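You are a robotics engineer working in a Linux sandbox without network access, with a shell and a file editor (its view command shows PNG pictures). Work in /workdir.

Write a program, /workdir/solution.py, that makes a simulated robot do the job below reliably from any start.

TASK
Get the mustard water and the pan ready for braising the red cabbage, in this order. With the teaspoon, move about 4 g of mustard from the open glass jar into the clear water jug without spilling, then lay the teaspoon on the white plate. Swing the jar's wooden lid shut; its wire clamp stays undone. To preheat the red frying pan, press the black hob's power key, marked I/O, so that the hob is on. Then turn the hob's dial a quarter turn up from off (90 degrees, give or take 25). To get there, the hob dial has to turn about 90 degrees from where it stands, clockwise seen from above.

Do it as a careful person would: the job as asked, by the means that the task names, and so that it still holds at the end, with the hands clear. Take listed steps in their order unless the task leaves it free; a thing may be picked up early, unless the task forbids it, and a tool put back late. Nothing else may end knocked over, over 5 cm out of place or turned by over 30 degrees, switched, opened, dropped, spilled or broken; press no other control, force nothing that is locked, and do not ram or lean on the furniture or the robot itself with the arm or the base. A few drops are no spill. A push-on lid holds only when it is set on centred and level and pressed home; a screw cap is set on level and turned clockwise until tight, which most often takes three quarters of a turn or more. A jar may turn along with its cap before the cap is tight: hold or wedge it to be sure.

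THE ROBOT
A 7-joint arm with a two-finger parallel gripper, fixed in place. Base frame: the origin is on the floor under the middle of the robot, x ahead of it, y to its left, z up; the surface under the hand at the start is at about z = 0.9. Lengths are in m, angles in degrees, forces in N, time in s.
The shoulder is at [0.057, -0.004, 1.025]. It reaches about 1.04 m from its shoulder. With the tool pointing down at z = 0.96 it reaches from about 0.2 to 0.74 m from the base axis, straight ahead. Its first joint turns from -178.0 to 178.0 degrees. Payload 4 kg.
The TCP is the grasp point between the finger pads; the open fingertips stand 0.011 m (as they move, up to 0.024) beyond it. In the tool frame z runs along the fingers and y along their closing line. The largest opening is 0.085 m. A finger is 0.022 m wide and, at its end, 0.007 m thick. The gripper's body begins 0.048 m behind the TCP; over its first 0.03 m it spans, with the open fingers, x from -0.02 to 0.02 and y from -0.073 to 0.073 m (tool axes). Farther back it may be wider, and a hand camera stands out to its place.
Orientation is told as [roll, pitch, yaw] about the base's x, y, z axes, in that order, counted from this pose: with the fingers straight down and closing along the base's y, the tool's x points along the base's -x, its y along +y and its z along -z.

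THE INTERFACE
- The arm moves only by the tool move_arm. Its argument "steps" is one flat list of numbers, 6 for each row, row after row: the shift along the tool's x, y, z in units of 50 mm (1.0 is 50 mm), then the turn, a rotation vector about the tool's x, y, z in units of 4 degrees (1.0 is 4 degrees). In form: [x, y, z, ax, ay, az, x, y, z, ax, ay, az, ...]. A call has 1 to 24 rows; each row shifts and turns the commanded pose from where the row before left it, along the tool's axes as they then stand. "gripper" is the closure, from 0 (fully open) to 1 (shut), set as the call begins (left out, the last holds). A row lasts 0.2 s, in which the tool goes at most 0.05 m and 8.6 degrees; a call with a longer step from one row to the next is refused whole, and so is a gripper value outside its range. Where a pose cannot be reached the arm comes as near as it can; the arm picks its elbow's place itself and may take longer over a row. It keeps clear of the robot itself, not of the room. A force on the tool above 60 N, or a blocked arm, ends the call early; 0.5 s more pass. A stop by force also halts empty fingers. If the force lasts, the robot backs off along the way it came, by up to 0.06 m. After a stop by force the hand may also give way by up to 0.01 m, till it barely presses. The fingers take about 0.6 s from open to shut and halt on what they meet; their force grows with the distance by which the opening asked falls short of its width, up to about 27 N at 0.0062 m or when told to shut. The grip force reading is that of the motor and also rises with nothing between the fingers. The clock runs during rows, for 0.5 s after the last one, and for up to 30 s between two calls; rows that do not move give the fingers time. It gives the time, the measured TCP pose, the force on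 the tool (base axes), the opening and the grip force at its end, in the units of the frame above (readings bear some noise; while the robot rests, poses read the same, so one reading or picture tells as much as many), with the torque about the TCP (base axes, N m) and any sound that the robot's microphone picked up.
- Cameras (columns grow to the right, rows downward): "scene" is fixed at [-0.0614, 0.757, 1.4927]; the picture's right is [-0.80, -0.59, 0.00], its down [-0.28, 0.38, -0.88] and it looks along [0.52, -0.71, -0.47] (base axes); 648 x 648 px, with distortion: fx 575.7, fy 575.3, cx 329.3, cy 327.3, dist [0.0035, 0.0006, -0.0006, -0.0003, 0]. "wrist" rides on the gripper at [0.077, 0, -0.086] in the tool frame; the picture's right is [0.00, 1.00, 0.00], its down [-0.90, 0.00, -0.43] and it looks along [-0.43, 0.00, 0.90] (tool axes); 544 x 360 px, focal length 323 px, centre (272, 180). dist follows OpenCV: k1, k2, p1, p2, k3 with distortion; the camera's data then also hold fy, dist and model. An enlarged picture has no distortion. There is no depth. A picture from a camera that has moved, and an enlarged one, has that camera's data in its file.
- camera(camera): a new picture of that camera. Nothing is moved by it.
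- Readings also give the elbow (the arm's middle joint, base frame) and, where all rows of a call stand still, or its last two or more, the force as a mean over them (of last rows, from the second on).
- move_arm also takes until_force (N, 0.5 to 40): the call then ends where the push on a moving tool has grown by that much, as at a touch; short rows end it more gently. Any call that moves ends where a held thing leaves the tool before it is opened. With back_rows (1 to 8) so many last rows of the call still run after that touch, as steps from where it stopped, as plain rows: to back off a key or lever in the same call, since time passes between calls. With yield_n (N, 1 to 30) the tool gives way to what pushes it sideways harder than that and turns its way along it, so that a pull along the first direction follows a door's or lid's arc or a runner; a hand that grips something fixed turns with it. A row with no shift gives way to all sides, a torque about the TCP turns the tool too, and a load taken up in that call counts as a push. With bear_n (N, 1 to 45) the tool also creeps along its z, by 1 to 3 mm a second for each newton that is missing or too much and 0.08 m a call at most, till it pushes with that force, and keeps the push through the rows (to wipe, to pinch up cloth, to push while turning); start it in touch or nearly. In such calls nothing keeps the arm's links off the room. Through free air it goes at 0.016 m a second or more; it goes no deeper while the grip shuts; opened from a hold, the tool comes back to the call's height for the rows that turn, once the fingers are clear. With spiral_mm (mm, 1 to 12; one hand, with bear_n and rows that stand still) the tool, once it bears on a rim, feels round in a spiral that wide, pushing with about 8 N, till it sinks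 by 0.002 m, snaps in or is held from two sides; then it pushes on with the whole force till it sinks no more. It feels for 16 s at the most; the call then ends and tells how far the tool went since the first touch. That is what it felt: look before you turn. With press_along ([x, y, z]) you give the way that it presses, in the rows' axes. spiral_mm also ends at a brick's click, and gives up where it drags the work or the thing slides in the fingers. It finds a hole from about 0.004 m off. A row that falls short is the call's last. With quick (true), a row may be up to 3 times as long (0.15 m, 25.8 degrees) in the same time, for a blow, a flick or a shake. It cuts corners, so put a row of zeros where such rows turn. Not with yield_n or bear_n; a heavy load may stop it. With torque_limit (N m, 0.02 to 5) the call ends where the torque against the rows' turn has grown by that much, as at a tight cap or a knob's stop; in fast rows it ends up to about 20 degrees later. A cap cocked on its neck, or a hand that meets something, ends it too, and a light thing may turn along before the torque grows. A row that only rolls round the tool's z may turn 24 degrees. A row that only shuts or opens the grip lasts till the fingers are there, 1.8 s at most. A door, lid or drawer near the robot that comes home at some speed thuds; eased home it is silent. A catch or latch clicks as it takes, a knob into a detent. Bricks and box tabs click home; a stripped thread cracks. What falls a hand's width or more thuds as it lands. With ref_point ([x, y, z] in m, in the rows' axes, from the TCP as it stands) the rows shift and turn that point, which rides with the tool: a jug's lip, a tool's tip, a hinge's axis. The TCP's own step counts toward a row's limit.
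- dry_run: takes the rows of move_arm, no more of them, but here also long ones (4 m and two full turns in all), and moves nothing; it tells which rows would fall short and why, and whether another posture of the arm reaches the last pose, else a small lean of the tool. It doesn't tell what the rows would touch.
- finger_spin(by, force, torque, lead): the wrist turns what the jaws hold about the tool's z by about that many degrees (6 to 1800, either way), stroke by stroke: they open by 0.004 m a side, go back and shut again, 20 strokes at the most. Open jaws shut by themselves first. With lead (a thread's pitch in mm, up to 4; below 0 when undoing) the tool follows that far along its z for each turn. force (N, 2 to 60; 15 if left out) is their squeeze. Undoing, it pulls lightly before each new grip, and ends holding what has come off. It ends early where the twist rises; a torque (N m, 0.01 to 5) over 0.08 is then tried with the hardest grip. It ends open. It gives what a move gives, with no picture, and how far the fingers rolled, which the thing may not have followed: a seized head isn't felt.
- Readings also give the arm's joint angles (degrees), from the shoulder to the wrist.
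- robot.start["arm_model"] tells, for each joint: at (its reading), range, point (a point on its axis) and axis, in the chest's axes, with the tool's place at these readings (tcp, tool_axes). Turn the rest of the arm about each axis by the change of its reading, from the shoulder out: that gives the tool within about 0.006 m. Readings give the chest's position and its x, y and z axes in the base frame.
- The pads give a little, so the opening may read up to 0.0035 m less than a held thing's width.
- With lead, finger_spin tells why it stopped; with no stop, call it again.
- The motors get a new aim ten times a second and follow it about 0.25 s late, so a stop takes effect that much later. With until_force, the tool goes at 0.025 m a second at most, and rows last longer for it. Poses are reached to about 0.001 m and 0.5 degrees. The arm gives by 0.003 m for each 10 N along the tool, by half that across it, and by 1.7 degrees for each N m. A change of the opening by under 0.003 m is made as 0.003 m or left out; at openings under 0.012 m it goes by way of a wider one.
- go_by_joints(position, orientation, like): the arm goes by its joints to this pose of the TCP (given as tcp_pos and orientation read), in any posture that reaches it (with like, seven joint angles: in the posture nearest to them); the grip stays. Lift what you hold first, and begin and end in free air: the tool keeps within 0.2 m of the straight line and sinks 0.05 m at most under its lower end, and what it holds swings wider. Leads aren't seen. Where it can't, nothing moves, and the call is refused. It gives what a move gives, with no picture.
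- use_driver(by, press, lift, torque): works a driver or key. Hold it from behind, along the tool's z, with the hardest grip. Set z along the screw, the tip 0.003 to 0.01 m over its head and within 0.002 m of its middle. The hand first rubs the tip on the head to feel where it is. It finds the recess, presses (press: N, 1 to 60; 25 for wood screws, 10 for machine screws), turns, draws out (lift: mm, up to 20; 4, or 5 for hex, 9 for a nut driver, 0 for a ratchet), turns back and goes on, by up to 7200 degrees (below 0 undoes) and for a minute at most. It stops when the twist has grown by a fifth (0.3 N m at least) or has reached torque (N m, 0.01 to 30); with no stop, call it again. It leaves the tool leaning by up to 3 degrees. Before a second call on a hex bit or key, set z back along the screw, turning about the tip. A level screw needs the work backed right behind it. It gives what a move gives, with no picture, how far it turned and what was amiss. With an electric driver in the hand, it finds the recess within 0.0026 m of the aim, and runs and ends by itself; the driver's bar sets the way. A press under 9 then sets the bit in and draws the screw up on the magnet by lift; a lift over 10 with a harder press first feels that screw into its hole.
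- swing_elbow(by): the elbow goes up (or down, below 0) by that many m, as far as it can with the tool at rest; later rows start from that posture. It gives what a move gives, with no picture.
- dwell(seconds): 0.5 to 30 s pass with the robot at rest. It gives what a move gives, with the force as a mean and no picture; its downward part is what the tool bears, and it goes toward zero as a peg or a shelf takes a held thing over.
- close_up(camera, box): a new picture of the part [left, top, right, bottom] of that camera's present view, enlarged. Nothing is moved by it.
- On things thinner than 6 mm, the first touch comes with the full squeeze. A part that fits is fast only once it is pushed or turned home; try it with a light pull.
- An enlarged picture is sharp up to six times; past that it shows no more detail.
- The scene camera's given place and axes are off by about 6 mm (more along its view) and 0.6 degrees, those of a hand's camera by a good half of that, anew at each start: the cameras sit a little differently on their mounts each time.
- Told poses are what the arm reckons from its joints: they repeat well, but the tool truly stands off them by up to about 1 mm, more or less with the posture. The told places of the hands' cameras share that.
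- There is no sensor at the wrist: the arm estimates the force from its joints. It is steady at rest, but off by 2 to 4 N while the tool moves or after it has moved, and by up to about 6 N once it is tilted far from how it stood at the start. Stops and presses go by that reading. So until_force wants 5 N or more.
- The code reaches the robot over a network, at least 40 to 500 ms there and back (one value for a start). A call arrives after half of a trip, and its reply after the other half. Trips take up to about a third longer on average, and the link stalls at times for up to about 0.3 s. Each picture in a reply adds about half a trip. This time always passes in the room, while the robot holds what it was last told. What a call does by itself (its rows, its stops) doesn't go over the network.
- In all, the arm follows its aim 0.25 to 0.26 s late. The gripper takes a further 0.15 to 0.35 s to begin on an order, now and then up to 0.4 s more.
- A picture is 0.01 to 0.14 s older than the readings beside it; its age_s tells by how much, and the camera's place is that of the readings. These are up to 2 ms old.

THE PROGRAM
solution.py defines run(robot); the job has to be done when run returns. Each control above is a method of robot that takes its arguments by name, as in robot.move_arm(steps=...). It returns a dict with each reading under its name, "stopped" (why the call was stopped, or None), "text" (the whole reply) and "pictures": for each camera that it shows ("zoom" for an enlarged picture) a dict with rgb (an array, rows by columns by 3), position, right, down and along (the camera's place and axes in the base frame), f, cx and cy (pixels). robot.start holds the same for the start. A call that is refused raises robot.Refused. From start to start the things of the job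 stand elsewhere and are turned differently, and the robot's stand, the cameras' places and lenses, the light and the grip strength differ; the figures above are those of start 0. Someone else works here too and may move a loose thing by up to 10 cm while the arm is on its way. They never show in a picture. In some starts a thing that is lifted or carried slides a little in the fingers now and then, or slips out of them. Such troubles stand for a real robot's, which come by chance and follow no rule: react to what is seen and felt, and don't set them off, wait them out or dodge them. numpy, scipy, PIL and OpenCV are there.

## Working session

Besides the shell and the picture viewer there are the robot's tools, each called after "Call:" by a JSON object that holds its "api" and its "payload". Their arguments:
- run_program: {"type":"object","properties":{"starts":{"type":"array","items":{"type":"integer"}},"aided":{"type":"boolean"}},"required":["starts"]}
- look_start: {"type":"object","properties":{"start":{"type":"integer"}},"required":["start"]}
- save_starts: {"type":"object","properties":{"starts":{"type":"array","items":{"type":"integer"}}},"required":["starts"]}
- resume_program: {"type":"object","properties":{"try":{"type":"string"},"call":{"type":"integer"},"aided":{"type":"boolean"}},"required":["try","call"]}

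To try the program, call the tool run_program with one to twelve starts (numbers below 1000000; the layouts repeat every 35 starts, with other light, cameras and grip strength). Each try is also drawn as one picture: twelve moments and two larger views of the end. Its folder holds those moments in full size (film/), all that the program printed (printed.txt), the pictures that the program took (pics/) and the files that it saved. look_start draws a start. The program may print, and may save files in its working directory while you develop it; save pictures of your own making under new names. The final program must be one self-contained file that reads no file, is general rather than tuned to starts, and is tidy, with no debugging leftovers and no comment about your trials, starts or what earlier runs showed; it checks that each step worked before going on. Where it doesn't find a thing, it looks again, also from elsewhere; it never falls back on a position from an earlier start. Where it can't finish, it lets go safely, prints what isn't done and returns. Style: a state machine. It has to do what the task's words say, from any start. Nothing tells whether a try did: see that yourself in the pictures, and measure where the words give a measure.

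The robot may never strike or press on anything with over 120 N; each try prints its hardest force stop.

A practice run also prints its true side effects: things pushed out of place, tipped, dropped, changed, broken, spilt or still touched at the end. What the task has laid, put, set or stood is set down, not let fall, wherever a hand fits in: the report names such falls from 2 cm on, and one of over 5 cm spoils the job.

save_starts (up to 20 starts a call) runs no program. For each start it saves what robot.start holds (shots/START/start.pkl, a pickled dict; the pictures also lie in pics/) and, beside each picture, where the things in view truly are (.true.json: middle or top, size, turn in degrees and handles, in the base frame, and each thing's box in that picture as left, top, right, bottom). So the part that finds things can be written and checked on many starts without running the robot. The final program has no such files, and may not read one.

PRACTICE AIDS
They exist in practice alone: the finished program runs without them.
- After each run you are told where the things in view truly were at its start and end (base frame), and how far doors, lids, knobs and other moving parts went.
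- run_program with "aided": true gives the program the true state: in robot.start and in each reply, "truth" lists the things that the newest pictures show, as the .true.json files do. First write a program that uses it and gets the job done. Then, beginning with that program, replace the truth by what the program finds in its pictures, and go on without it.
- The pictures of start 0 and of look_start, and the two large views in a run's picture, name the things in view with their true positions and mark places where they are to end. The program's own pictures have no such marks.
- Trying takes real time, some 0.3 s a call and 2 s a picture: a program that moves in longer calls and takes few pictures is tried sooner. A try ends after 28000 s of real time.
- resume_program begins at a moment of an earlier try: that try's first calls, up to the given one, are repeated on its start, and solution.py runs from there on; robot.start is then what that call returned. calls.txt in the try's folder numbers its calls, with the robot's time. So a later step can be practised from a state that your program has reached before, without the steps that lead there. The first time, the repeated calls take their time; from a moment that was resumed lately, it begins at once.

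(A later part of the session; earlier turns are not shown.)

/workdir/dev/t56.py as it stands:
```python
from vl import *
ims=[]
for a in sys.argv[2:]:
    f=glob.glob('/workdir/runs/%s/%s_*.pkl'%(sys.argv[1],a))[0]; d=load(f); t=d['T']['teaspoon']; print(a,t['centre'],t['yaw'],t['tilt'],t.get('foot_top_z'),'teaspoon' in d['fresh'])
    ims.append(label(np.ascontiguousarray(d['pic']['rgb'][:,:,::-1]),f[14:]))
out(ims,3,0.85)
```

Call:
{"api": "run_program", "payload": {"starts": [105,106,109,110,111,116,118,119,122,150], "aided": true}}

```text
start 105: the program ran to its end; ended at 281 s after 157 calls; force stops 0; side effects: none; picture: runs/030_start105/film.png
truly, at the start (base frame, m): teaspoon middle [0.26, 0.294, 0.907], turned -101.0 degrees; clip-top mustard jar middle [0.65, 0.351, 0.957], turned -76.0 degrees; water jug middle [0.329, 0.067, 0.972], turned -115.0 degrees; side plate middle [0.344, -0.195, 0.91], turned 3.0 degrees; wooden jar lid middle [0.67, 0.272, 1.022], turned to 125.0 degrees (shut 0.0, open 125.0); hob power key middle [0.587, -0.145, 0.952], slid to -0.0 (shut 0.0, open 0.002); hob dial middle [0.587, -0.335, 0.965], turned to 0.0 degrees (shut 0.0, open 235.0); silicone turner middle [0.647, -0.015, 0.908], turned 180.0 degrees
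truly, at the end (base frame, m): teaspoon middle [0.342, -0.196, 0.913], turned 60.0 degrees; clip-top mustard jar middle [0.65, 0.351, 0.957], turned -76.0 degrees; water jug middle [0.329, 0.067, 0.972], turned -115.0 degrees; side plate middle [0.344, -0.195, 0.91], turned 3.0 degrees; wooden jar lid middle [0.65, 0.35, 1.022], turned to -0.0 degrees (shut 0.0, open 125.0); hob power key middle [0.587, -0.145, 0.952], slid to -0.0 (shut 0.0, open 0.002); hob dial middle [0.587, -0.335, 0.965], turned to 90.1 degrees (shut 0.0, open 235.0); red frying pan middle [0.746, -0.339, 0.995], turned -108.0 degrees; glass hob middle [0.735, -0.25, 0.926], turned -90.0 degrees; silicone turner middle [0.647, -0.015, 0.908], turned 180.0 degrees
truly, parts that move: wooden jar lid turns from 0 (shut) to 125 (open) degrees: 125 at the start, -0 to 125 on the way, -0 at the end; hob power key slides from 0 (shut) to 2 (open) mm: -0 at the start, -0 to 0.8 on the way, -0 at the end; hob dial turns from 0 (shut) to 235 (open) degrees: 0 at the start, 0 to 90.1 on the way, 90.1 at the end; wire clamp lever turns from 0 (shut) to 155 (open) degrees: 155 at the start, 152.4 to 155 on the way, 152.4 at the end; wire clamp loop turns from 0 (shut) to 235 (open) degrees: 235 at the start, 235 to 235 on the way, 235 at the end; wire clamp bow slides from 0 (shut) to 9 (open) mm: -0 at the start, -0 to -0 on the way, -0 at the end
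turn_spoon: the arm did not get there: stopped in row 5: the held thing left the tool; the commanded pose is now the measured one
All done.

start 106: the program ran to its end; ended at 236 s after 135 calls; force stops 0; side effects: none; picture: runs/030_start106/film.png
truly, at the start (base frame, m): teaspoon middle [0.329, 0.429, 0.907], turned 22.0 degrees; clip-top mustard jar middle [0.65, 0.351, 0.957], turned -76.0 degrees; water jug middle [0.32, 0.128, 0.972], turned -171.0 degrees; side plate middle [0.38, -0.205, 0.91], turned -172.0 degrees; wooden jar lid middle [0.67, 0.272, 1.022], turned to 125.0 degrees (shut 0.0, open 125.0); hob power key middle [0.587, -0.145, 0.952], slid to -0.0 (shut 0.0, open 0.002); hob dial middle [0.587, -0.335, 0.965], turned to 0.0 degrees (shut 0.0, open 235.0); heap of mustard middle [0.595, 0.294, 0.927]; wire clamp lever middle [0.637, 0.401, 1.017], turned to 155.0 degrees (shut 0.0, open 155.0)
truly, at the end (base frame, m): teaspoon middle [0.379, -0.206, 0.913], turned 69.0 degrees; clip-top mustard jar middle [0.65, 0.351, 0.957], turned -75.0 degrees; water jug middle [0.32, 0.128, 0.972], turned -171.0 degrees; side plate middle [0.38, -0.205, 0.91], turned -172.0 degrees; wooden jar lid middle [0.65, 0.35, 1.021], turned to -0.0 degrees (shut 0.0, open 125.0); hob power key middle [0.587, -0.145, 0.952], slid to -0.0 (shut 0.0, open 0.002); hob dial middle [0.587, -0.335, 0.965], turned to 90.3 degrees (shut 0.0, open 235.0); red frying pan middle [0.746, -0.339, 0.995], turned -108.0 degrees; glass hob middle [0.735, -0.25, 0.926], turned -90.0 degrees; silicone turner middle [0.647, -0.015, 0.908], turned 180.0 degrees
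truly, parts that move: wooden jar lid turns from 0 (shut) to 125 (open) degrees: 125 at the start, -0 to 125 on the way, -0 at the end; hob power key slides from 0 (shut) to 2 (open) mm: -0 at the start, -0 to 1 on the way, -0 at the end; hob dial turns from 0 (shut) to 235 (open) degrees: 0 at the start, 0 to 90.3 on the way, 90.3 at the end; wire clamp lever turns from 0 (shut) to 155 (open) degrees: 155 at the start, 153.9 to 155 on the way, 153.9 at the end; wire clamp loop turns from 0 (shut) to 235 (open) degrees: 235 at the start, 235 to 235 on the way, 235 at the end; wire clamp bow slides from 0 (shut) to 9 (open) mm: -0 at the start, -0 to -0 on the way, -0 at the end
All done.

start 109: the program ran to its end; ended at 264 s after 128 calls; force stops 0; side effects: none; picture: runs/030_start109/film.png
truly, at the start (base frame, m): teaspoon middle [0.372, 0.604, 0.907], turned 148.0 degrees; clip-top mustard jar middle [0.65, 0.401, 0.957], turned -76.0 degrees; water jug middle [0.378, 0.202, 0.972], turned 1.0 degrees; side plate middle [0.4, -0.192, 0.91], turned -25.0 degrees; wooden jar lid middle [0.67, 0.322, 1.022], turned to 125.0 degrees (shut 0.0, open 125.0); hob power key middle [0.587, -0.095, 0.952], slid to -0.0 (shut 0.0, open 0.002); hob dial middle [0.587, -0.285, 0.965], turned to 0.0 degrees (shut 0.0, open 235.0); silicone turner middle [0.647, 0.035, 0.908], turned -180.0 degrees
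truly, at the end (base frame, m): teaspoon middle [0.399, -0.193, 0.913], turned 60.0 degrees; clip-top mustard jar middle [0.65, 0.401, 0.957], turned -76.0 degrees; water jug middle [0.378, 0.202, 0.972], turned 1.0 degrees; side plate middle [0.4, -0.192, 0.91], turned -25.0 degrees; wooden jar lid middle [0.65, 0.4, 1.021], turned to -0.0 degrees (shut 0.0, open 125.0); hob power key middle [0.587, -0.095, 0.952], slid to -0.0 (shut 0.0, open 0.002); hob dial middle [0.587, -0.285, 0.965], turned to 89.7 degrees (shut 0.0, open 235.0); red frying pan middle [0.746, -0.289, 0.995], turned -108.0 degrees; glass hob middle [0.735, -0.2, 0.926], turned -90.0 degrees; silicone turner middle [0.647, 0.035, 0.908], turned -180.0 degrees; linen drawer middle [0.406, -0.277, 0.768], slid to 0.0 (shut 0.0, open 0.34)
truly, parts that move: wooden jar lid turns from 0 (shut) to 125 (open) degrees: 125 at the start, -0 to 125 on the way, -0 at the end; hob power key slides from 0 (shut) to 2 (open) mm: -0 at the start, -0 to 1 on the way, -0 at the end; hob dial turns from 0 (shut) to 235 (open) degrees: 0 at the start, 0 to 89.7 on the way, 89.7 at the end; wire clamp lever turns from 0 (shut) to 155 (open) degrees: 155 at the start, 153.5 to 155 on the way, 153.5 at the end; wire clamp loop turns from 0 (shut) to 235 (open) degrees: 235 at the start, 235 to 235 on the way, 235 at the end; wire clamp bow slides from 0 (shut) to 9 (open) mm: -0 at the start, -0 to -0 on the way, -0 at the end; cutlery drawer slides from 0 (shut) to 340 (open) mm: 0 at the start, 0 to 0 on the way, 0 at the end; utensil drawer slides from 0 (shut) to 340 (open) mm: 0 at the start, 0 to 0 on the way, 0 at the end
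All done.

start 110: the program ran to its end; ended at 245 s after 131 calls; force stops 0; side effects: none; picture: runs/030_start110/film.png
truly, at the start (base frame, m): teaspoon middle [0.416, 0.401, 0.907], turned -95.0 degrees; clip-top mustard jar middle [0.7, 0.351, 0.957], turned -76.0 degrees; water jug middle [0.352, 0.007, 0.972], turned 100.0 degrees; side plate middle [0.439, -0.278, 0.91], turned -144.0 degrees; wooden jar lid middle [0.72, 0.272, 1.022], turned to 125.0 degrees (shut 0.0, open 125.0); hob power key middle [0.637, -0.145, 0.952], slid to -0.0 (shut 0.0, open 0.002); hob dial middle [0.637, -0.335, 0.965], turned to 0.0 degrees (shut 0.0, open 235.0); heap of mustard middle [0.645, 0.294, 0.927]; little mustard dish middle [0.645, 0.293, 0.918], turned -92.0 degrees; wire clamp lever middle [0.687, 0.401, 1.017], turned to 155.0 degrees (shut 0.0, open 155.0); wire clamp loop middle [0.684, 0.413, 1.006], turned to 235.0 degrees (shut 0.0, open 235.0); wire clamp bow middle [0.68, 0.427, 1.007], slid to -0.0 (shut 0.0, open 0.009); frankfurter sausage middle [0.7, 0.247, 0.927]; hot dog bun middle [0.706, 0.24, 0.931]
truly, at the end (base frame, m): teaspoon middle [0.44, -0.277, 0.913], turned 30.0 degrees; clip-top mustard jar middle [0.7, 0.351, 0.957], turned -76.0 degrees; water jug middle [0.352, 0.007, 0.972], turned 100.0 degrees; side plate middle [0.439, -0.278, 0.91], turned -144.0 degrees; wooden jar lid middle [0.7, 0.35, 1.021], turned to -0.0 degrees (shut 0.0, open 125.0); hob power key middle [0.637, -0.145, 0.952], slid to -0.0 (shut 0.0, open 0.002); hob dial middle [0.637, -0.335, 0.965], turned to 89.6 degrees (shut 0.0, open 235.0); red frying pan middle [0.796, -0.339, 0.995], turned -108.0 degrees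; glass hob middle [0.785, -0.25, 0.926], turned -90.0 degrees; silicone turner middle [0.697, -0.015, 0.908], turned -180.0 degrees; red cabbage shred middle [0.963, -0.009, 0.954], turned -123.0 degrees
truly, parts that move: wooden jar lid turns from 0 (shut) to 125 (open) degrees: 125 at the start, -0 to 125 on the way, -0 at the end; hob power key slides from 0 (shut) to 2 (open) mm: -0 at the start, -0 to 0.9 on the way, -0 at the end; hob dial turns from 0 (shut) to 235 (open) degrees: 0 at the start, 0 to 89.7 on the way, 89.6 at the end; wire clamp lever turns from 0 (shut) to 155 (open) degrees: 155 at the start, 153.5 to 155 on the way, 153.5 at the end; wire clamp loop turns from 0 (shut) to 235 (open) degrees: 235 at the start, 235 to 235 on the way, 235 at the end; wire clamp bow slides from 0 (shut) to 9 (open) mm: -0 at the start, -0 to -0 on the way, -0 at the end
All done.

start 111: the program ran to its end; ended at 269 s after 139 calls; force stops 0; side effects: none; picture: runs/030_start111/film.png
truly, at the start (base frame, m): teaspoon middle [0.299, 0.5, 0.907], turned -66.0 degrees; clip-top mustard jar middle [0.65, 0.401, 0.957], turned -76.0 degrees; water jug middle [0.318, 0.043, 0.972], turned -23.0 degrees; side plate middle [0.364, -0.321, 0.91], turned 33.0 degrees; wooden jar lid middle [0.67, 0.322, 1.022], turned to 125.0 degrees (shut 0.0, open 125.0); hob power key middle [0.587, -0.095, 0.952], slid to -0.0 (shut 0.0, open 0.002); hob dial middle [0.587, -0.285, 0.965], turned to 0.0 degrees (shut 0.0, open 235.0)
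truly, at the end (base frame, m): teaspoon middle [0.362, -0.322, 0.913], turned 50.0 degrees; clip-top mustard jar middle [0.65, 0.401, 0.957], turned -76.0 degrees; water jug middle [0.318, 0.043, 0.972], turned -23.0 degrees; side plate middle [0.364, -0.321, 0.91], turned 33.0 degrees; wooden jar lid middle [0.65, 0.4, 1.022], turned to -0.0 degrees (shut 0.0, open 125.0); hob power key middle [0.587, -0.095, 0.952], slid to -0.0 (shut 0.0, open 0.002); hob dial middle [0.587, -0.285, 0.965], turned to 89.8 degrees (shut 0.0, open 235.0); red frying pan middle [0.746, -0.289, 0.995], turned -108.0 degrees; glass hob middle [0.735, -0.2, 0.926], turned -90.0 degrees; silicone turner middle [0.648, 0.035, 0.908], turned 180.0 degrees; linen drawer middle [0.406, -0.277, 0.768], slid to 0.0 (shut 0.0, open 0.34)
truly, parts that move: wooden jar lid turns from 0 (shut) to 125 (open) degrees: 125 at the start, -0 to 125 on the way, -0 at the end; hob power key slides from 0 (shut) to 2 (open) mm: -0 at the start, -0 to 0.9 on the way, -0 at the end; hob dial turns from 0 (shut) to 235 (open) degrees: 0 at the start, 0 to 89.9 on the way, 89.8 at the end; wire clamp lever turns from 0 (shut) to 155 (open) degrees: 155 at the start, 153 to 155 on the way, 153 at the end; wire clamp loop turns from 0 (shut) to 235 (open) degrees: 235 at the start, 235 to 235 on the way, 235 at the end; wire clamp bow slides from 0 (shut) to 9 (open) mm: -0 at the start, -0 to -0 on the way, -0 at the end; utensil drawer slides from 0 (shut) to 340 (open) mm: 0 at the start, 0 to 0 on the way, 0 at the end; linen drawer slides from 0 (shut) to 340 (open) mm: 0 at the start, 0 to 0 on the way, 0 at the end
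turn_spoon: the teaspoon is not where it was
All done.

start 116: the program ran to its end; ended at 220 s after 116 calls; force stops 0; side effects: spilled 4 ml or g; something was spilt; picture: runs/030_start116/film.png
truly, at the start (base frame, m): teaspoon middle [0.435, 0.257, 0.907], turned -21.0 degrees; clip-top mustard jar middle [0.7, 0.301, 0.957], turned -76.0 degrees; water jug middle [0.343, -0.015, 0.972], turned -101.0 degrees; side plate middle [0.437, -0.247, 0.91], turned -99.0 degrees; wooden jar lid middle [0.72, 0.222, 1.022], turned to 125.0 degrees (shut 0.0, open 125.0); hob power key middle [0.637, -0.195, 0.952], slid to -0.0 (shut 0.0, open 0.002); hob dial middle [0.637, -0.385, 0.965], turned to 0.0 degrees (shut 0.0, open 235.0)
truly, at the end (base frame, m): teaspoon middle [0.431, 0.261, 0.907], turned -22.0 degrees; clip-top mustard jar middle [0.7, 0.301, 0.957], turned -76.0 degrees; water jug middle [0.343, -0.015, 0.972], turned -101.0 degrees; side plate middle [0.437, -0.247, 0.91], turned -99.0 degrees; wooden jar lid middle [0.72, 0.222, 1.022], turned to 125.0 degrees (shut 0.0, open 125.0); hob power key middle [0.637, -0.195, 0.952], slid to -0.0 (shut 0.0, open 0.002); hob dial middle [0.637, -0.385, 0.965], turned to 0.0 degrees (shut 0.0, open 235.0); heap of mustard middle [0.645, 0.243, 0.927]; wire clamp lever middle [0.687, 0.351, 1.017], turned to 152.6 degrees (shut 0.0, open 155.0); little mustard dish middle [0.645, 0.243, 0.918], turned -93.0 degrees; wire clamp loop middle [0.684, 0.363, 1.005], turned to 235.0 degrees (shut 0.0, open 235.0); wire clamp bow middle [0.68, 0.377, 1.006], slid to -0.0 (shut 0.0, open 0.009); frankfurter sausage middle [0.7, 0.197, 0.927]; utensil drawer middle [0.456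, 0.2, 0.768], slid to 0.0 (shut 0.0, open 0.34); hot dog bun middle [0.706, 0.19, 0.931]; burlap cloth middle [0.714, 0.279, 0.901], its own corners [[0.517, 0.386, 0.901], [0.667, 0.059, 0.901], [0.912, 0.172, 0.901], [0.765, 0.5, 0.901]], 100% lying open
truly, parts that move: wooden jar lid turns from 0 (shut) to 125 (open) degrees: 125 at the start, 125 to 125 on the way, 125 at the end; hob power key slides from 0 (shut) to 2 (open) mm: -0 at the start, -0 to -0 on the way, -0 at the end; hob dial turns from 0 (shut) to 235 (open) degrees: 0 at the start, 0 to 0 on the way, 0 at the end; wire clamp lever turns from 0 (shut) to 155 (open) degrees: 155 at the start, 152.6 to 155 on the way, 152.6 at the end; wire clamp loop turns from 0 (shut) to 235 (open) degrees: 235 at the start, 235 to 235 on the way, 235 at the end; wire clamp bow slides from 0 (shut) to 9 (open) mm: -0 at the start, -0 to -0 on the way, -0 at the end; utensil drawer slides from 0 (shut) to 340 (open) mm: 0 at the start, 0 to 0 on the way, 0 at the end
carry: the jug is not where it was
carry: the jug is not where it was
carry: the jug is not where it was
carry: the jug is not where it was
carry: the jug is not where it was
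carry: the jug is not where it was
carry: the jug is not where it was
carry: the jug is not where it was
carry: the jug is not where it was
carry: the jug is not where it was
carry: the jug is not where it was
carry: the jug is not where it was
Not done: the mustard is not in the jug; the teaspoon is not on the plate; the jar is not shut; the hob is not on; the dial is not turned up.

start 118: the program ran to its end; ended at 213 s after 113 calls; force stops 0; side effects: none; picture: runs/030_start118/film.png
truly, at the start (base frame, m): teaspoon middle [0.442, 0.438, 0.907], turned 131.0 degrees; clip-top mustard jar middle [0.7, 0.451, 0.957], turned -76.0 degrees; water jug middle [0.344, 0.25, 0.972], turned -99.0 degrees; side plate middle [0.472, -0.204, 0.91], turned -84.0 degrees; wooden jar lid middle [0.72, 0.372, 1.022], turned to 125.0 degrees (shut 0.0, open 125.0); hob power key middle [0.637, -0.045, 0.952], slid to -0.0 (shut 0.0, open 0.002); hob dial middle [0.637, -0.235, 0.965], turned to 0.0 degrees (shut 0.0, open 235.0); silicone turner middle [0.698, 0.085, 0.908], turned 180.0 degrees
truly, at the end (base frame, m): teaspoon middle [0.473, -0.203, 0.913], turned 60.0 degrees; clip-top mustard jar middle [0.7, 0.451, 0.957], turned -76.0 degrees; water jug middle [0.344, 0.25, 0.972], turned -99.0 degrees; side plate middle [0.472, -0.204, 0.91], turned -84.0 degrees; wooden jar lid middle [0.7, 0.45, 1.021], turned to -0.0 degrees (shut 0.0, open 125.0); hob power key middle [0.637, -0.045, 0.952], slid to -0.0 (shut 0.0, open 0.002); hob dial middle [0.637, -0.235, 0.965], turned to 90.0 degrees (shut 0.0, open 235.0); red frying pan middle [0.796, -0.239, 0.995], turned -108.0 degrees; glass hob middle [0.785, -0.15, 0.926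], turned -90.0 degrees; silicone turner middle [0.698, 0.085, 0.908], turned 180.0 degrees
truly, parts that move: wooden jar lid turns from 0 (shut) to 125 (open) degrees: 125 at the start, -0 to 125 on the way, -0 at the end; hob power key slides from 0 (shut) to 2 (open) mm: -0 at the start, -0 to 0.8 on the way, -0 at the end; hob dial turns from 0 (shut) to 235 (open) degrees: 0 at the start, 0 to 90 on the way, 90 at the end; wire clamp lever turns from 0 (shut) to 155 (open) degrees: 155 at the start, 153.9 to 155 on the way, 153.9 at the end; wire clamp loop turns from 0 (shut) to 235 (open) degrees: 235 at the start, 235 to 235 on the way, 235 at the end; wire clamp bow slides from 0 (shut) to 9 (open) mm: -0 at the start, -0 to -0 on the way, -0 at the end
All done.

start 119: the program ran to its end; ended at 245 s after 128 calls; force stops 0; side effects: none; picture: runs/030_start119/film.png
truly, at the start (base frame, m): teaspoon middle [0.27, 0.29, 0.907], turned 101.0 degrees; clip-top mustard jar middle [0.65, 0.351, 0.957], turned -76.0 degrees; water jug middle [0.34, 0.099, 0.972], turned -19.0 degrees; side plate middle [0.425, -0.316, 0.91], turned 177.0 degrees; wooden jar lid middle [0.67, 0.272, 1.022], turned to 125.0 degrees (shut 0.0, open 125.0); hob power key middle [0.587, -0.145, 0.952], slid to -0.0 (shut 0.0, open 0.002); hob dial middle [0.587, -0.335, 0.965], turned to 0.0 degrees (shut 0.0, open 235.0); heap of mustard middle [0.595, 0.294, 0.927]; little mustard dish middle [0.595, 0.293, 0.918], turned -92.0 degrees; hot dog bun middle [0.656, 0.24, 0.931]; frankfurter sausage middle [0.65, 0.247, 0.927]; wire clamp lever middle [0.637, 0.401, 1.017], turned to 155.0 degrees (shut 0.0, open 155.0); wire clamp loop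 middle [0.634, 0.413, 1.006], turned to 235.0 degrees (shut 0.0, open 235.0); wire clamp bow middle [0.63, 0.427, 1.007], slid to -0.0 (shut 0.0, open 0.009); silicone turner middle [0.647, -0.015, 0.908], turned 180.0 degrees; burlap cloth middle [0.664, 0.329, 0.901], its own corners [[0.467, 0.436, 0.901], [0.617, 0.109, 0.901], [0.862, 0.222, 0.901], [0.715, 0.55, 0.901]], 100% lying open
truly, at the end (base frame, m): teaspoon middle [0.426, -0.316, 0.913], turned 50.0 degrees; clip-top mustard jar middle [0.65, 0.351, 0.957], turned -75.0 degrees; water jug middle [0.34, 0.099, 0.972], turned -19.0 degrees; side plate middle [0.425, -0.316, 0.91], turned 177.0 degrees; wooden jar lid middle [0.65, 0.35, 1.021], turned to -0.0 degrees (shut 0.0, open 125.0); hob power key middle [0.587, -0.145, 0.952], slid to -0.0 (shut 0.0, open 0.002); hob dial middle [0.587, -0.335, 0.965], turned to 89.5 degrees (shut 0.0, open 235.0); red frying pan middle [0.746, -0.339, 0.995], turned -108.0 degrees; glass hob middle [0.735, -0.25, 0.926], turned -90.0 degrees; silicone turner middle [0.647, -0.015, 0.908], turned 180.0 degrees; linen drawer middle [0.406, -0.327, 0.768], slid to 0.0 (shut 0.0, open 0.34); red cabbage shred middle [0.913, -0.009, 0.954], turned -123.0 degrees
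truly, parts that move: wooden jar lid turns from 0 (shut) to 125 (open) degrees: 125 at the start, -0 to 125 on the way, -0 at the end; hob power key slides from 0 (shut) to 2 (open) mm: -0 at the start, -0 to 0.9 on the way, -0 at the end; hob dial turns from 0 (shut) to 235 (open) degrees: 0 at the start, 0 to 89.6 on the way, 89.5 at the end; wire clamp lever turns from 0 (shut) to 155 (open) degrees: 155 at the start, 152.9 to 155 on the way, 152.9 at the end; wire clamp loop turns from 0 (shut) to 235 (open) degrees: 235 at the start, 235 to 235 on the way, 235 at the end; wire clamp bow slides from 0 (shut) to 9 (open) mm: -0 at the start, -0 to -0 on the way, -0 at the end; utensil drawer slides from 0 (shut) to 340 (open) mm: 0 at the start, 0 to 0 on the way, 0 at the end; linen drawer slides from 0 (shut) to 340 (open) mm: 0 at the start, 0 to 0 on the way, 0 at the end
All done.

start 122: the program ran to its end; ended at 277 s after 139 calls; force stops 0; side effects: none; picture: runs/030_start122/film.png
truly, at the start (base frame, m): teaspoon middle [0.416, 0.519, 0.907], turned -83.0 degrees; clip-top mustard jar middle [0.65, 0.351, 0.957], turned -76.0 degrees; water jug middle [0.282, 0.331, 0.972], turned 97.0 degrees; side plate middle [0.325, -0.274, 0.91], turned -88.0 degrees; wooden jar lid middle [0.67, 0.272, 1.022], turned to 125.0 degrees (shut 0.0, open 125.0); hob power key middle [0.587, -0.145, 0.952], slid to -0.0 (shut 0.0, open 0.002); hob dial middle [0.587, -0.335, 0.965], turned to 0.0 degrees (shut 0.0, open 235.0); heap of mustard middle [0.595, 0.294, 0.927]; little mustard dish middle [0.595, 0.293, 0.918], turned -92.0 degrees
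truly, at the end (base frame, m): teaspoon middle [0.323, -0.273, 0.913], turned 50.0 degrees; clip-top mustard jar middle [0.65, 0.351, 0.957], turned -76.0 degrees; water jug middle [0.282, 0.331, 0.972], turned 97.0 degrees; side plate middle [0.325, -0.274, 0.91], turned -88.0 degrees; wooden jar lid middle [0.65, 0.35, 1.021], turned to -0.0 degrees (shut 0.0, open 125.0); hob power key middle [0.587, -0.145, 0.952], slid to -0.0 (shut 0.0, open 0.002); hob dial middle [0.587, -0.335, 0.965], turned to 89.7 degrees (shut 0.0, open 235.0); red frying pan middle [0.746, -0.339, 0.995], turned -108.0 degrees; glass hob middle [0.735, -0.25, 0.926], turned -90.0 degrees; silicone turner middle [0.647, -0.015, 0.908], turned -180.0 degrees; linen drawer middle [0.406, -0.327, 0.768], slid to 0.0 (shut 0.0, open 0.34); red cabbage shred middle [0.913, -0.009, 0.954], turned -123.0 degrees
truly, parts that move: wooden jar lid turns from 0 (shut) to 125 (open) degrees: 125 at the start, -0 to 125 on the way, -0 at the end; hob power key slides from 0 (shut) to 2 (open) mm: -0 at the start, -0 to 0.9 on the way, -0 at the end; hob dial turns from 0 (shut) to 235 (open) degrees: 0 at the start, 0 to 89.8 on the way, 89.7 at the end; wire clamp lever turns from 0 (shut) to 155 (open) degrees: 155 at the start, 153.9 to 155 on the way, 153.9 at the end; wire clamp loop turns from 0 (shut) to 235 (open) degrees: 235 at the start, 235 to 235 on the way, 235 at the end; wire clamp bow slides from 0 (shut) to 9 (open) mm: -0 at the start, -0 to -0 on the way, -0 at the end; utensil drawer slides from 0 (shut) to 340 (open) mm: 0 at the start, 0 to 0 on the way, 0 at the end; linen drawer slides from 0 (shut) to 340 (open) mm: 0 at the start, 0 to 0 on the way, 0 at the end
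All done.

start 150: the program ran to its end; ended at 242 s after 137 calls; force stops 0; side effects: none; picture: runs/030_start150/film.png
truly, at the start (base frame, m): teaspoon middle [0.343, 0.405, 0.907], turned 142.0 degrees; clip-top mustard jar middle [0.65, 0.351, 0.957], turned -76.0 degrees; water jug middle [0.327, 0.206, 0.972], turned -13.0 degrees; side plate middle [0.393, -0.252, 0.91], turned 13.0 degrees; wooden jar lid middle [0.67, 0.272, 1.022], turned to 125.0 degrees (shut 0.0, open 125.0); hob power key middle [0.587, -0.145, 0.952], slid to -0.0 (shut 0.0, open 0.002); hob dial middle [0.587, -0.335, 0.965], turned to 0.0 degrees (shut 0.0, open 235.0); heap of mustard middle [0.595, 0.294, 0.927]; wire clamp lever middle [0.637, 0.401, 1.017], turned to 155.0 degrees (shut 0.0, open 155.0); little mustard dish middle [0.595, 0.293, 0.918], turned -92.0 degrees; wire clamp loop middle [0.634, 0.413, 1.006], turned to 235.0 degrees (shut 0.0, open 235.0); wire clamp bow middle [0.63, 0.427, 1.007], slid to -0.0 (shut 0.0, open 0.009)
truly, at the end (base frame, m): teaspoon middle [0.395, -0.252, 0.913], turned -119.0 degrees; clip-top mustard jar middle [0.65, 0.351, 0.957], turned -76.0 degrees; water jug middle [0.327, 0.206, 0.972], turned -13.0 degrees; side plate middle [0.393, -0.252, 0.91], turned 13.0 degrees; wooden jar lid middle [0.65, 0.35, 1.022], turned to -0.0 degrees (shut 0.0, open 125.0); hob power key middle [0.587, -0.145, 0.952], slid to -0.0 (shut 0.0, open 0.002); hob dial middle [0.587, -0.335, 0.965], turned to 89.5 degrees (shut 0.0, open 235.0); red frying pan middle [0.746, -0.339, 0.995], turned -108.0 degrees; glass hob middle [0.735, -0.25, 0.926], turned -90.0 degrees; silicone turner middle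 [0.647, -0.015, 0.908], turned 180.0 degrees; linen drawer middle [0.406, -0.327, 0.768], slid to 0.0 (shut 0.0, open 0.34); red cabbage shred middle [0.913, -0.009, 0.954], turned -123.0 degrees
truly, parts that move: wooden jar lid turns from 0 (shut) to 125 (open) degrees: 125 at the start, -0 to 125 on the way, -0 at the end; hob power key slides from 0 (shut) to 2 (open) mm: -0 at the start, -0 to 0.9 on the way, -0 at the end; hob dial turns from 0 (shut) to 235 (open) degrees: 0 at the start, 0 to 89.6 on the way, 89.5 at the end; wire clamp lever turns from 0 (shut) to 155 (open) degrees: 155 at the start, 152.8 to 155 on the way, 152.8 at the end; wire clamp loop turns from 0 (shut) to 235 (open) degrees: 235 at the start, 235 to 235 on the way, 235 at the end; wire clamp bow slides from 0 (shut) to 9 (open) mm: -0 at the start, -0 to -0 on the way, -0 at the end; utensil drawer slides from 0 (shut) to 340 (open) mm: 0 at the start, 0 to 0 on the way, 0 at the end; linen drawer slides from 0 (shut) to 340 (open) mm: 0 at the start, 0 to 0 on the way, 0 at the end
turn_spoon: the teaspoon is not where it was
All done.
```

```bash
cd /workdir && python dev/summ.py 030 | grep -v REFUSED
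```

```text
030_start105 LTU!TUTRSCPYyJjhKhDh 3.8 0.0 d-6 d90 corner -64..-58 joints 9
    s:spoon 0.51/2 s:jar 0.73/3 s:jug 0.51/1 s:plate 0.66/2 s:panel 0.76/2 f:jug 0.79/1 f:jar 0.28/1 open 0.67/1 f:spoon 0.43/1 f:held 0.50/2 f:shut 0.65/1 f:panel 0.62/1
      TROUBLE turn_spoon Trouble('the arm did not get there: stopped in row 5: the held thing left the tool; the commanded pose is now the measure
030_start106 LTUTRSCPYyJjhKhDh 4.1 0.0 d-6 d90 corner -63..-52 joints 7
    s:spoon 0.48/4 s:jar 0.74/2 s:jug 0.56/1 s:plate 0.67/1 s:panel 0.79/1 f:jug 0.61/3 f:jar 0.39/1 open 0.67/0 f:spoon 0.41/1 f:held 0.53/2 f:shut 0.61/2 f:panel 0.59/1
030_start109 LTUTRSCPYyJjhKhDh 3.8 0.0 d-6 d88 corner -64..-63 joints 5
    s:spoon 0.54/3 s:jar 0.72/3 s:jug 0.55/1 s:plate 0.77/3 s:panel 0.76/2 f:jug 0.65/2 f:jar 0.45/1 open 0.67/1 f:spoon 0.49/1 f:held 0.48/2 f:shut 0.64/2 f:panel 0.60/1
030_start110 LTUTRSCPYyJjhKhDh 3.9 0.0 d-6 d90 corner -63..-62 joints 6
    s:spoon 0.48/2 s:jar 0.67/1 s:jug 0.46/2 s:plate 0.67/2 s:panel 0.81/2 f:jug 0.86/3 f:jar 0.43/1 open 0.68/1 f:spoon 0.40/2 f:held 0.50/2 f:shut 0.59/1 f:panel 0.62/1
030_start111 LTU!TUTRSCPYyJjhKhDh 4.2 0.0 d-6 d90 corner -62..-53 joints 5
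    s:spoon 0.49/4 s:jar 0.71/5 s:jug 0.51/1 s:plate 0.63/1 s:panel 0.78/2 f:jug 0.60/1 f:jar 0.33/2 open 0.67/1 f:spoon 0.43/3 f:held 0.47/3 f:shut 0.54/2 f:panel 0.59/1
      TROUBLE turn_spoon Trouble('the teaspoon is not where it was')
030_start116 LTRSC!C!C!C!C!C!C!C!C!C!C!C!XB! 4.4 corner -63..-57 joints 3
    s:spoon 0.51/5 s:jar 0.76/2 s:jug 0.23/69 s:plate 0.50/4 s:panel 0.58/2 f:jug 0.29/2 f:jar 0.35/1 open 0.59/1 f:spoon 0.45/2 f:held 0.47/3
      TROUBLE carry Trouble('the jug is not where it was')
      TROUBLE carry Trouble('the jug is not where it was')
      TROUBLE carry Trouble('the jug is not where it was')
      TROUBLE carry Trouble('the jug is not where it was')
      TROUBLE carry Trouble('the jug is not where it was')
      TROUBLE carry Trouble('the jug is not where it was')
      TROUBLE carry Trouble('the jug is not where it was')
      TROUBLE carry Trouble('the jug is not where it was')
      TROUBLE carry Trouble('the jug is not where it was')
      TROUBLE carry Trouble('the jug is not where it was')
      TROUBLE carry Trouble('the jug is not where it was')
      TROUBLE carry Trouble('the jug is not where it was')
030_start118 LTRSCPYyJjhKhDh 4.3 0.0 d-6 d90 corner -63..-62 joints 7
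    s:spoon 0.45/4 s:jar 0.66/3 s:jug 0.73/2 s:plate 0.75/3 s:panel 0.78/2 f:jug 0.66/2 f:jar 0.33/1 open 0.69/1 f:spoon 0.47/0 f:held 0.50/1 f:shut 0.62/2 f:panel 0.58/1
030_start119 LTUTRSCPYyJjhKhDh 3.6 0.0 d-6 d90 corner -63..-59 joints 5
    s:spoon 0.51/3 s:jar 0.75/3 s:jug 0.54/0 s:plate 0.71/1 s:panel 0.81/1 f:jug 0.73/2 f:jar 0.43/1 open 0.68/1 f:spoon 0.46/1 f:held 0.50/2 f:shut 0.67/2 f:panel 0.63/0
030_start122 LTUTRSCPYyJjhKhDh 3.9 0.0 d-6 d90 corner -63..-62 joints 9
    s:spoon 0.50/7 s:jar 0.73/4 s:jug 0.69/2 s:plate 0.70/1 s:panel 0.79/2 f:jug 0.51/2 f:jar 0.38/2 open 0.67/1 f:spoon 0.45/1 f:held 0.53/2 f:shut 0.64/2 f:panel 0.51/1
030_start150 LTU!TUTRSCPYyJjhKhDh 4.2 0.0 d-6 d90 corner -64..-63 joints 5
    s:spoon 0.47/5 s:jar 0.72/1 s:jug 0.63/1 s:plate 0.67/3 s:panel 0.80/1 f:jug 0.70/0 f:jar 0.36/1 open 0.62/0 f:spoon 0.37/1 f:held 0.50/3 f:shut 0.58/2 f:panel 0.57/1
      TROUBLE turn_spoon Trouble('the teaspoon is not where it was')
```

```bash
cd /workdir && grep "jug\|plate\|panel" runs/030_start116/log.txt | grep -v TROUBLE | cut -c1-110 | head -24; ls runs/030_start116 | grep -i "carry" | head -12 | paste -sd' '; cd dev; python t56.py 030_start116 02 07 20 21 22 23 24 25 26 | head -0
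```

```text
  spot_jug 0.39 [0.35  0.    1.045] 0.0 err [4.2 0.5] 0.0  (0.6s)
  spot_plate 0.50 [ 0.441 -0.246  0.92 ] 0.0 err [4. 1.] 0.0  (0.1s)
  spot_panel 0.58 [ 0.639 -0.291  0.952] -90.0 err [ 2. -1.] -0.0  (2.1s)
  spot_jug 0.73 [0.348 0.    1.045] 0.0 err [2.2 0.5] 0.0  (0.0s)
  fit_jug 0.65 [0.3471 0.0009 1.045 ] 0.0 err [1.3 1.4] 0.0  (0.0s)
  fit_jug 0.33 [0.3465 0.0014 1.045 ] 0.0 err [0.6 1.9] 0.0  (0.0s)
  spot_jug 0.26 [0.3471 0.0009 1.045 ] 0.0 err [1.3 1.4] 0.0  (0.0s)
  spot_jug 0.32 [ 0.3451 -0.0011  1.045 ] 0.0 err [-0.7 -0.6] 0.0  (0.0s)
  fit_jug 0.33 [0.3464 0.0013 1.045 ] 0.0 err [0.6 1.8] 0.0  (0.0s)
  spot_jug 0.26 [0.2771 0.0629 1.045 ] 0.0 err [-68.7  63.4] 0.0  (0.0s)
  spot_jug 0.32 [ 0.3471 -0.0011  1.045 ] 0.0 err [ 1.3 -0.6] 0.0  (0.0s)
  fit_jug 0.39 [0.3461 0.0009 1.045 ] 0.0 err [0.3 1.4] 0.0  (0.0s)
  spot_jug 0.27 [0.2771 0.0629 1.045 ] 0.0 err [-68.7  63.4] 0.0  (0.0s)
  spot_jug 0.30 [ 0.3451 -0.0011  1.045 ] 0.0 err [-0.7 -0.6] 0.0  (0.0s)
  spot_jug 0.28 [0.3471 0.0029 1.045 ] 0.0 err [1.3 3.4] 0.0  (0.0s)
  spot_jug 0.26 [ 0.3451 -0.0011  1.045 ] 0.0 err [-0.7 -0.6] 0.0  (0.0s)
  spot_jug 0.26 [0.3471 0.0009 1.045 ] 0.0 err [1.3 1.4] 0.0  (0.0s)
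  spot_jug 0.32 [ 0.3471 -0.0011  1.045 ] 0.0 err [ 1.3 -0.6] 0.0  (0.0s)
  fit_jug 0.29 [0.3461 0.0012 1.045 ] 0.0 err [0.3 1.7] 0.0  (0.0s)
  spot_jug 0.23 [0.2771 0.0629 1.045 ] 0.0 err [-68.7  63.4] 0.0  (0.0s)
19_carry.pkl 20_carry.pkl 21_carry.pkl 22_carry.pkl 23_carry.pkl 24_carry.pkl 25_carry.pkl 26_carry.pkl 27_carry.pkl 28_carry.pkl 29_carry.pkl 30_carry.pklException ignored on flushing sys.stdout:
BrokenPipeError: [Errno 32] Broken pipe
```

View /workdir/view/a.png

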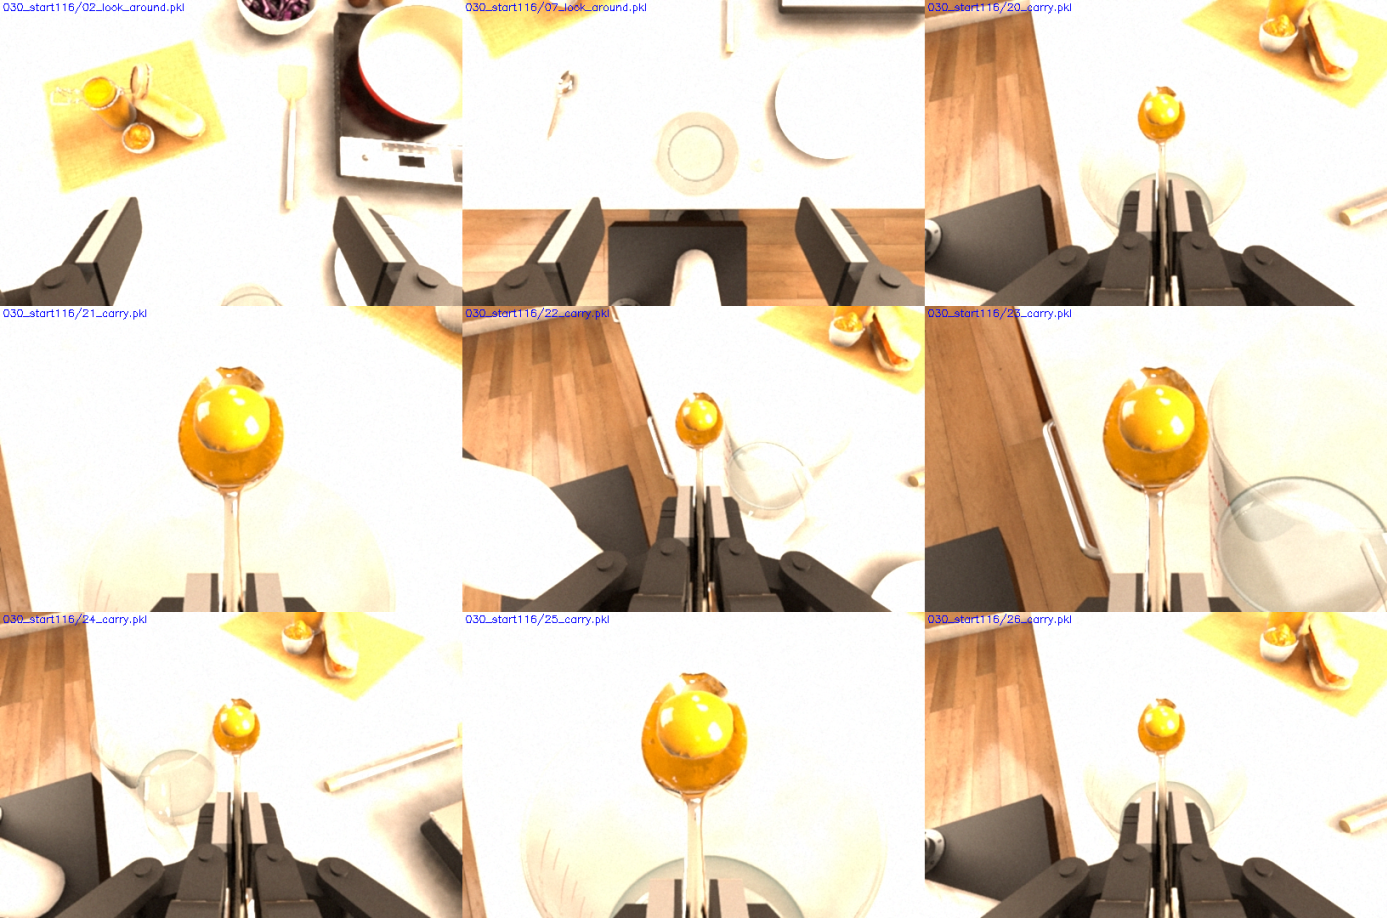

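Call:
{"api": "save_starts", "payload": {"starts": [350,351,352,353,354,355,356,357,358,359,360,361,362,363,364,365,366,367,368,369]}}

```text
shots/350: start.pkl, pics/000_scene.true.json, pics/000_wrist.true.json
shots/351: start.pkl, pics/000_scene.true.json, pics/000_wrist.true.json
shots/352: start.pkl, pics/000_scene.true.json, pics/000_wrist.true.json
shots/353: start.pkl, pics/000_scene.true.json, pics/000_wrist.true.json
shots/354: start.pkl, pics/000_scene.true.json, pics/000_wrist.true.json
shots/355: start.pkl, pics/000_scene.true.json, pics/000_wrist.true.json
shots/356: start.pkl, pics/000_scene.true.json, pics/000_wrist.true.json
shots/357: start.pkl, pics/000_scene.true.json, pics/000_wrist.true.json
shots/358: start.pkl, pics/000_scene.true.json, pics/000_wrist.true.json
shots/359: start.pkl, pics/000_scene.true.json, pics/000_wrist.true.json
shots/360: start.pkl, pics/000_scene.true.json, pics/000_wrist.true.json
shots/361: start.pkl, pics/000_scene.true.json, pics/000_wrist.true.json
shots/362: start.pkl, pics/000_scene.true.json, pics/000_wrist.true.json
shots/363: start.pkl, pics/000_scene.true.json, pics/000_wrist.true.json
shots/364: start.pkl, pics/000_scene.true.json, pics/000_wrist.true.json
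shots/365: start.pkl, pics/000_scene.true.json, pics/000_wrist.true.json
shots/366: start.pkl, pics/000_scene.true.json, pics/000_wrist.true.json
shots/367: start.pkl, pics/000_scene.true.json, pics/000_wrist.true.json
shots/368: start.pkl, pics/000_scene.true.json, pics/000_wrist.true.json
shots/369: start.pkl, pics/000_scene.true.json, pics/000_wrist.true.json
```

```bash
cd /workdir && ls shots | sort -n | paste -sd' '
```

```text
0 1 2 3 4 5 6 7 8 9 10 11 12 13 14 15 16 17 18 19 350 351 352 353 354 355 356 357 358 359 360 361 362 363 364 365 366 367 368 369
```

Call:
{"api": "save_starts", "payload": {"starts": [385,386,387,388,389,390,391,392,393,394,395,396,397,398,399,400,401,402,403,404]}}

```text
shots/385: start.pkl, pics/000_scene.true.json, pics/000_wrist.true.json
shots/386: start.pkl, pics/000_scene.true.json, pics/000_wrist.true.json
shots/387: start.pkl, pics/000_scene.true.json, pics/000_wrist.true.json
shots/388: start.pkl, pics/000_scene.true.json, pics/000_wrist.true.json
shots/389: start.pkl, pics/000_scene.true.json, pics/000_wrist.true.json
shots/390: start.pkl, pics/000_scene.true.json, pics/000_wrist.true.json
shots/391: start.pkl, pics/000_scene.true.json, pics/000_wrist.true.json
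shots/392: start.pkl, pics/000_scene.true.json, pics/000_wrist.true.json
shots/393: start.pkl, pics/000_scene.true.json, pics/000_wrist.true.json
shots/394: start.pkl, pics/000_scene.true.json, pics/000_wrist.true.json
shots/395: start.pkl, pics/000_scene.true.json, pics/000_wrist.true.json
shots/396: start.pkl, pics/000_scene.true.json, pics/000_wrist.true.json
shots/397: start.pkl, pics/000_scene.true.json, pics/000_wrist.true.json
shots/398: start.pkl, pics/000_scene.true.json, pics/000_wrist.true.json
shots/399: start.pkl, pics/000_scene.true.json, pics/000_wrist.true.json
shots/400: start.pkl, pics/000_scene.true.json, pics/000_wrist.true.json
shots/401: start.pkl, pics/000_scene.true.json, pics/000_wrist.true.json
shots/402: start.pkl, pics/000_scene.true.json, pics/000_wrist.true.json
shots/403: start.pkl, pics/000_scene.true.json, pics/000_wrist.true.json
shots/404: start.pkl, pics/000_scene.true.json, pics/000_wrist.true.json
```

Call:
{"api": "save_starts", "payload": {"starts": [420,421,422,423,424,425,426,427,428,429,430,431,432,433,434,435,436,437,438,439]}}

```text
shots/420: start.pkl, pics/000_scene.true.json, pics/000_wrist.true.json
shots/421: start.pkl, pics/000_scene.true.json, pics/000_wrist.true.json
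shots/422: start.pkl, pics/000_scene.true.json, pics/000_wrist.true.json
shots/423: start.pkl, pics/000_scene.true.json, pics/000_wrist.true.json
shots/424: start.pkl, pics/000_scene.true.json, pics/000_wrist.true.json
shots/425: start.pkl, pics/000_scene.true.json, pics/000_wrist.true.json
shots/426: start.pkl, pics/000_scene.true.json, pics/000_wrist.true.json
shots/427: start.pkl, pics/000_scene.true.json, pics/000_wrist.true.json
shots/428: start.pkl, pics/000_scene.true.json, pics/000_wrist.true.json
shots/429: start.pkl, pics/000_scene.true.json, pics/000_wrist.true.json
shots/430: start.pkl, pics/000_scene.true.json, pics/000_wrist.true.json
shots/431: start.pkl, pics/000_scene.true.json, pics/000_wrist.true.json
shots/432: start.pkl, pics/000_scene.true.json, pics/000_wrist.true.json
shots/433: start.pkl, pics/000_scene.true.json, pics/000_wrist.true.json
shots/434: start.pkl, pics/000_scene.true.json, pics/000_wrist.true.json
shots/435: start.pkl, pics/000_scene.true.json, pics/000_wrist.true.json
shots/436: start.pkl, pics/000_scene.true.json, pics/000_wrist.true.json
shots/437: start.pkl, pics/000_scene.true.json, pics/000_wrist.true.json
shots/438: start.pkl, pics/000_scene.true.json, pics/000_wrist.true.json
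shots/439: start.pkl, pics/000_scene.true.json, pics/000_wrist.true.json
```

Call:
{"api": "save_starts", "payload": {"starts": [455,456,457,458,459,460,461,462,463,464,465,466,467,468,469,470,471,472,473,116]}}

```text
shots/455: start.pkl, pics/000_scene.true.json, pics/000_wrist.true.json
shots/456: start.pkl, pics/000_scene.true.json, pics/000_wrist.true.json
shots/457: start.pkl, pics/000_scene.true.json, pics/000_wrist.true.json
shots/458: start.pkl, pics/000_scene.true.json, pics/000_wrist.true.json
shots/459: start.pkl, pics/000_scene.true.json, pics/000_wrist.true.json
shots/460: start.pkl, pics/000_scene.true.json, pics/000_wrist.true.json
shots/461: start.pkl, pics/000_scene.true.json, pics/000_wrist.true.json
shots/462: start.pkl, pics/000_scene.true.json, pics/000_wrist.true.json
shots/463: start.pkl, pics/000_scene.true.json, pics/000_wrist.true.json
shots/464: start.pkl, pics/000_scene.true.json, pics/000_wrist.true.json
shots/465: start.pkl, pics/000_scene.true.json, pics/000_wrist.true.json
shots/466: start.pkl, pics/000_scene.true.json, pics/000_wrist.true.json
shots/467: start.pkl, pics/000_scene.true.json, pics/000_wrist.true.json
shots/468: start.pkl, pics/000_scene.true.json, pics/000_wrist.true.json
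shots/469: start.pkl, pics/000_scene.true.json, pics/000_wrist.true.json
shots/470: start.pkl, pics/000_scene.true.json, pics/000_wrist.true.json
shots/471: start.pkl, pics/000_scene.true.json, pics/000_wrist.true.json
shots/472: start.pkl, pics/000_scene.true.json, pics/000_wrist.true.json
shots/473: start.pkl, pics/000_scene.true.json, pics/000_wrist.true.json
shots/116: start.pkl, pics/000_scene.true.json, pics/000_wrist.true.json
```

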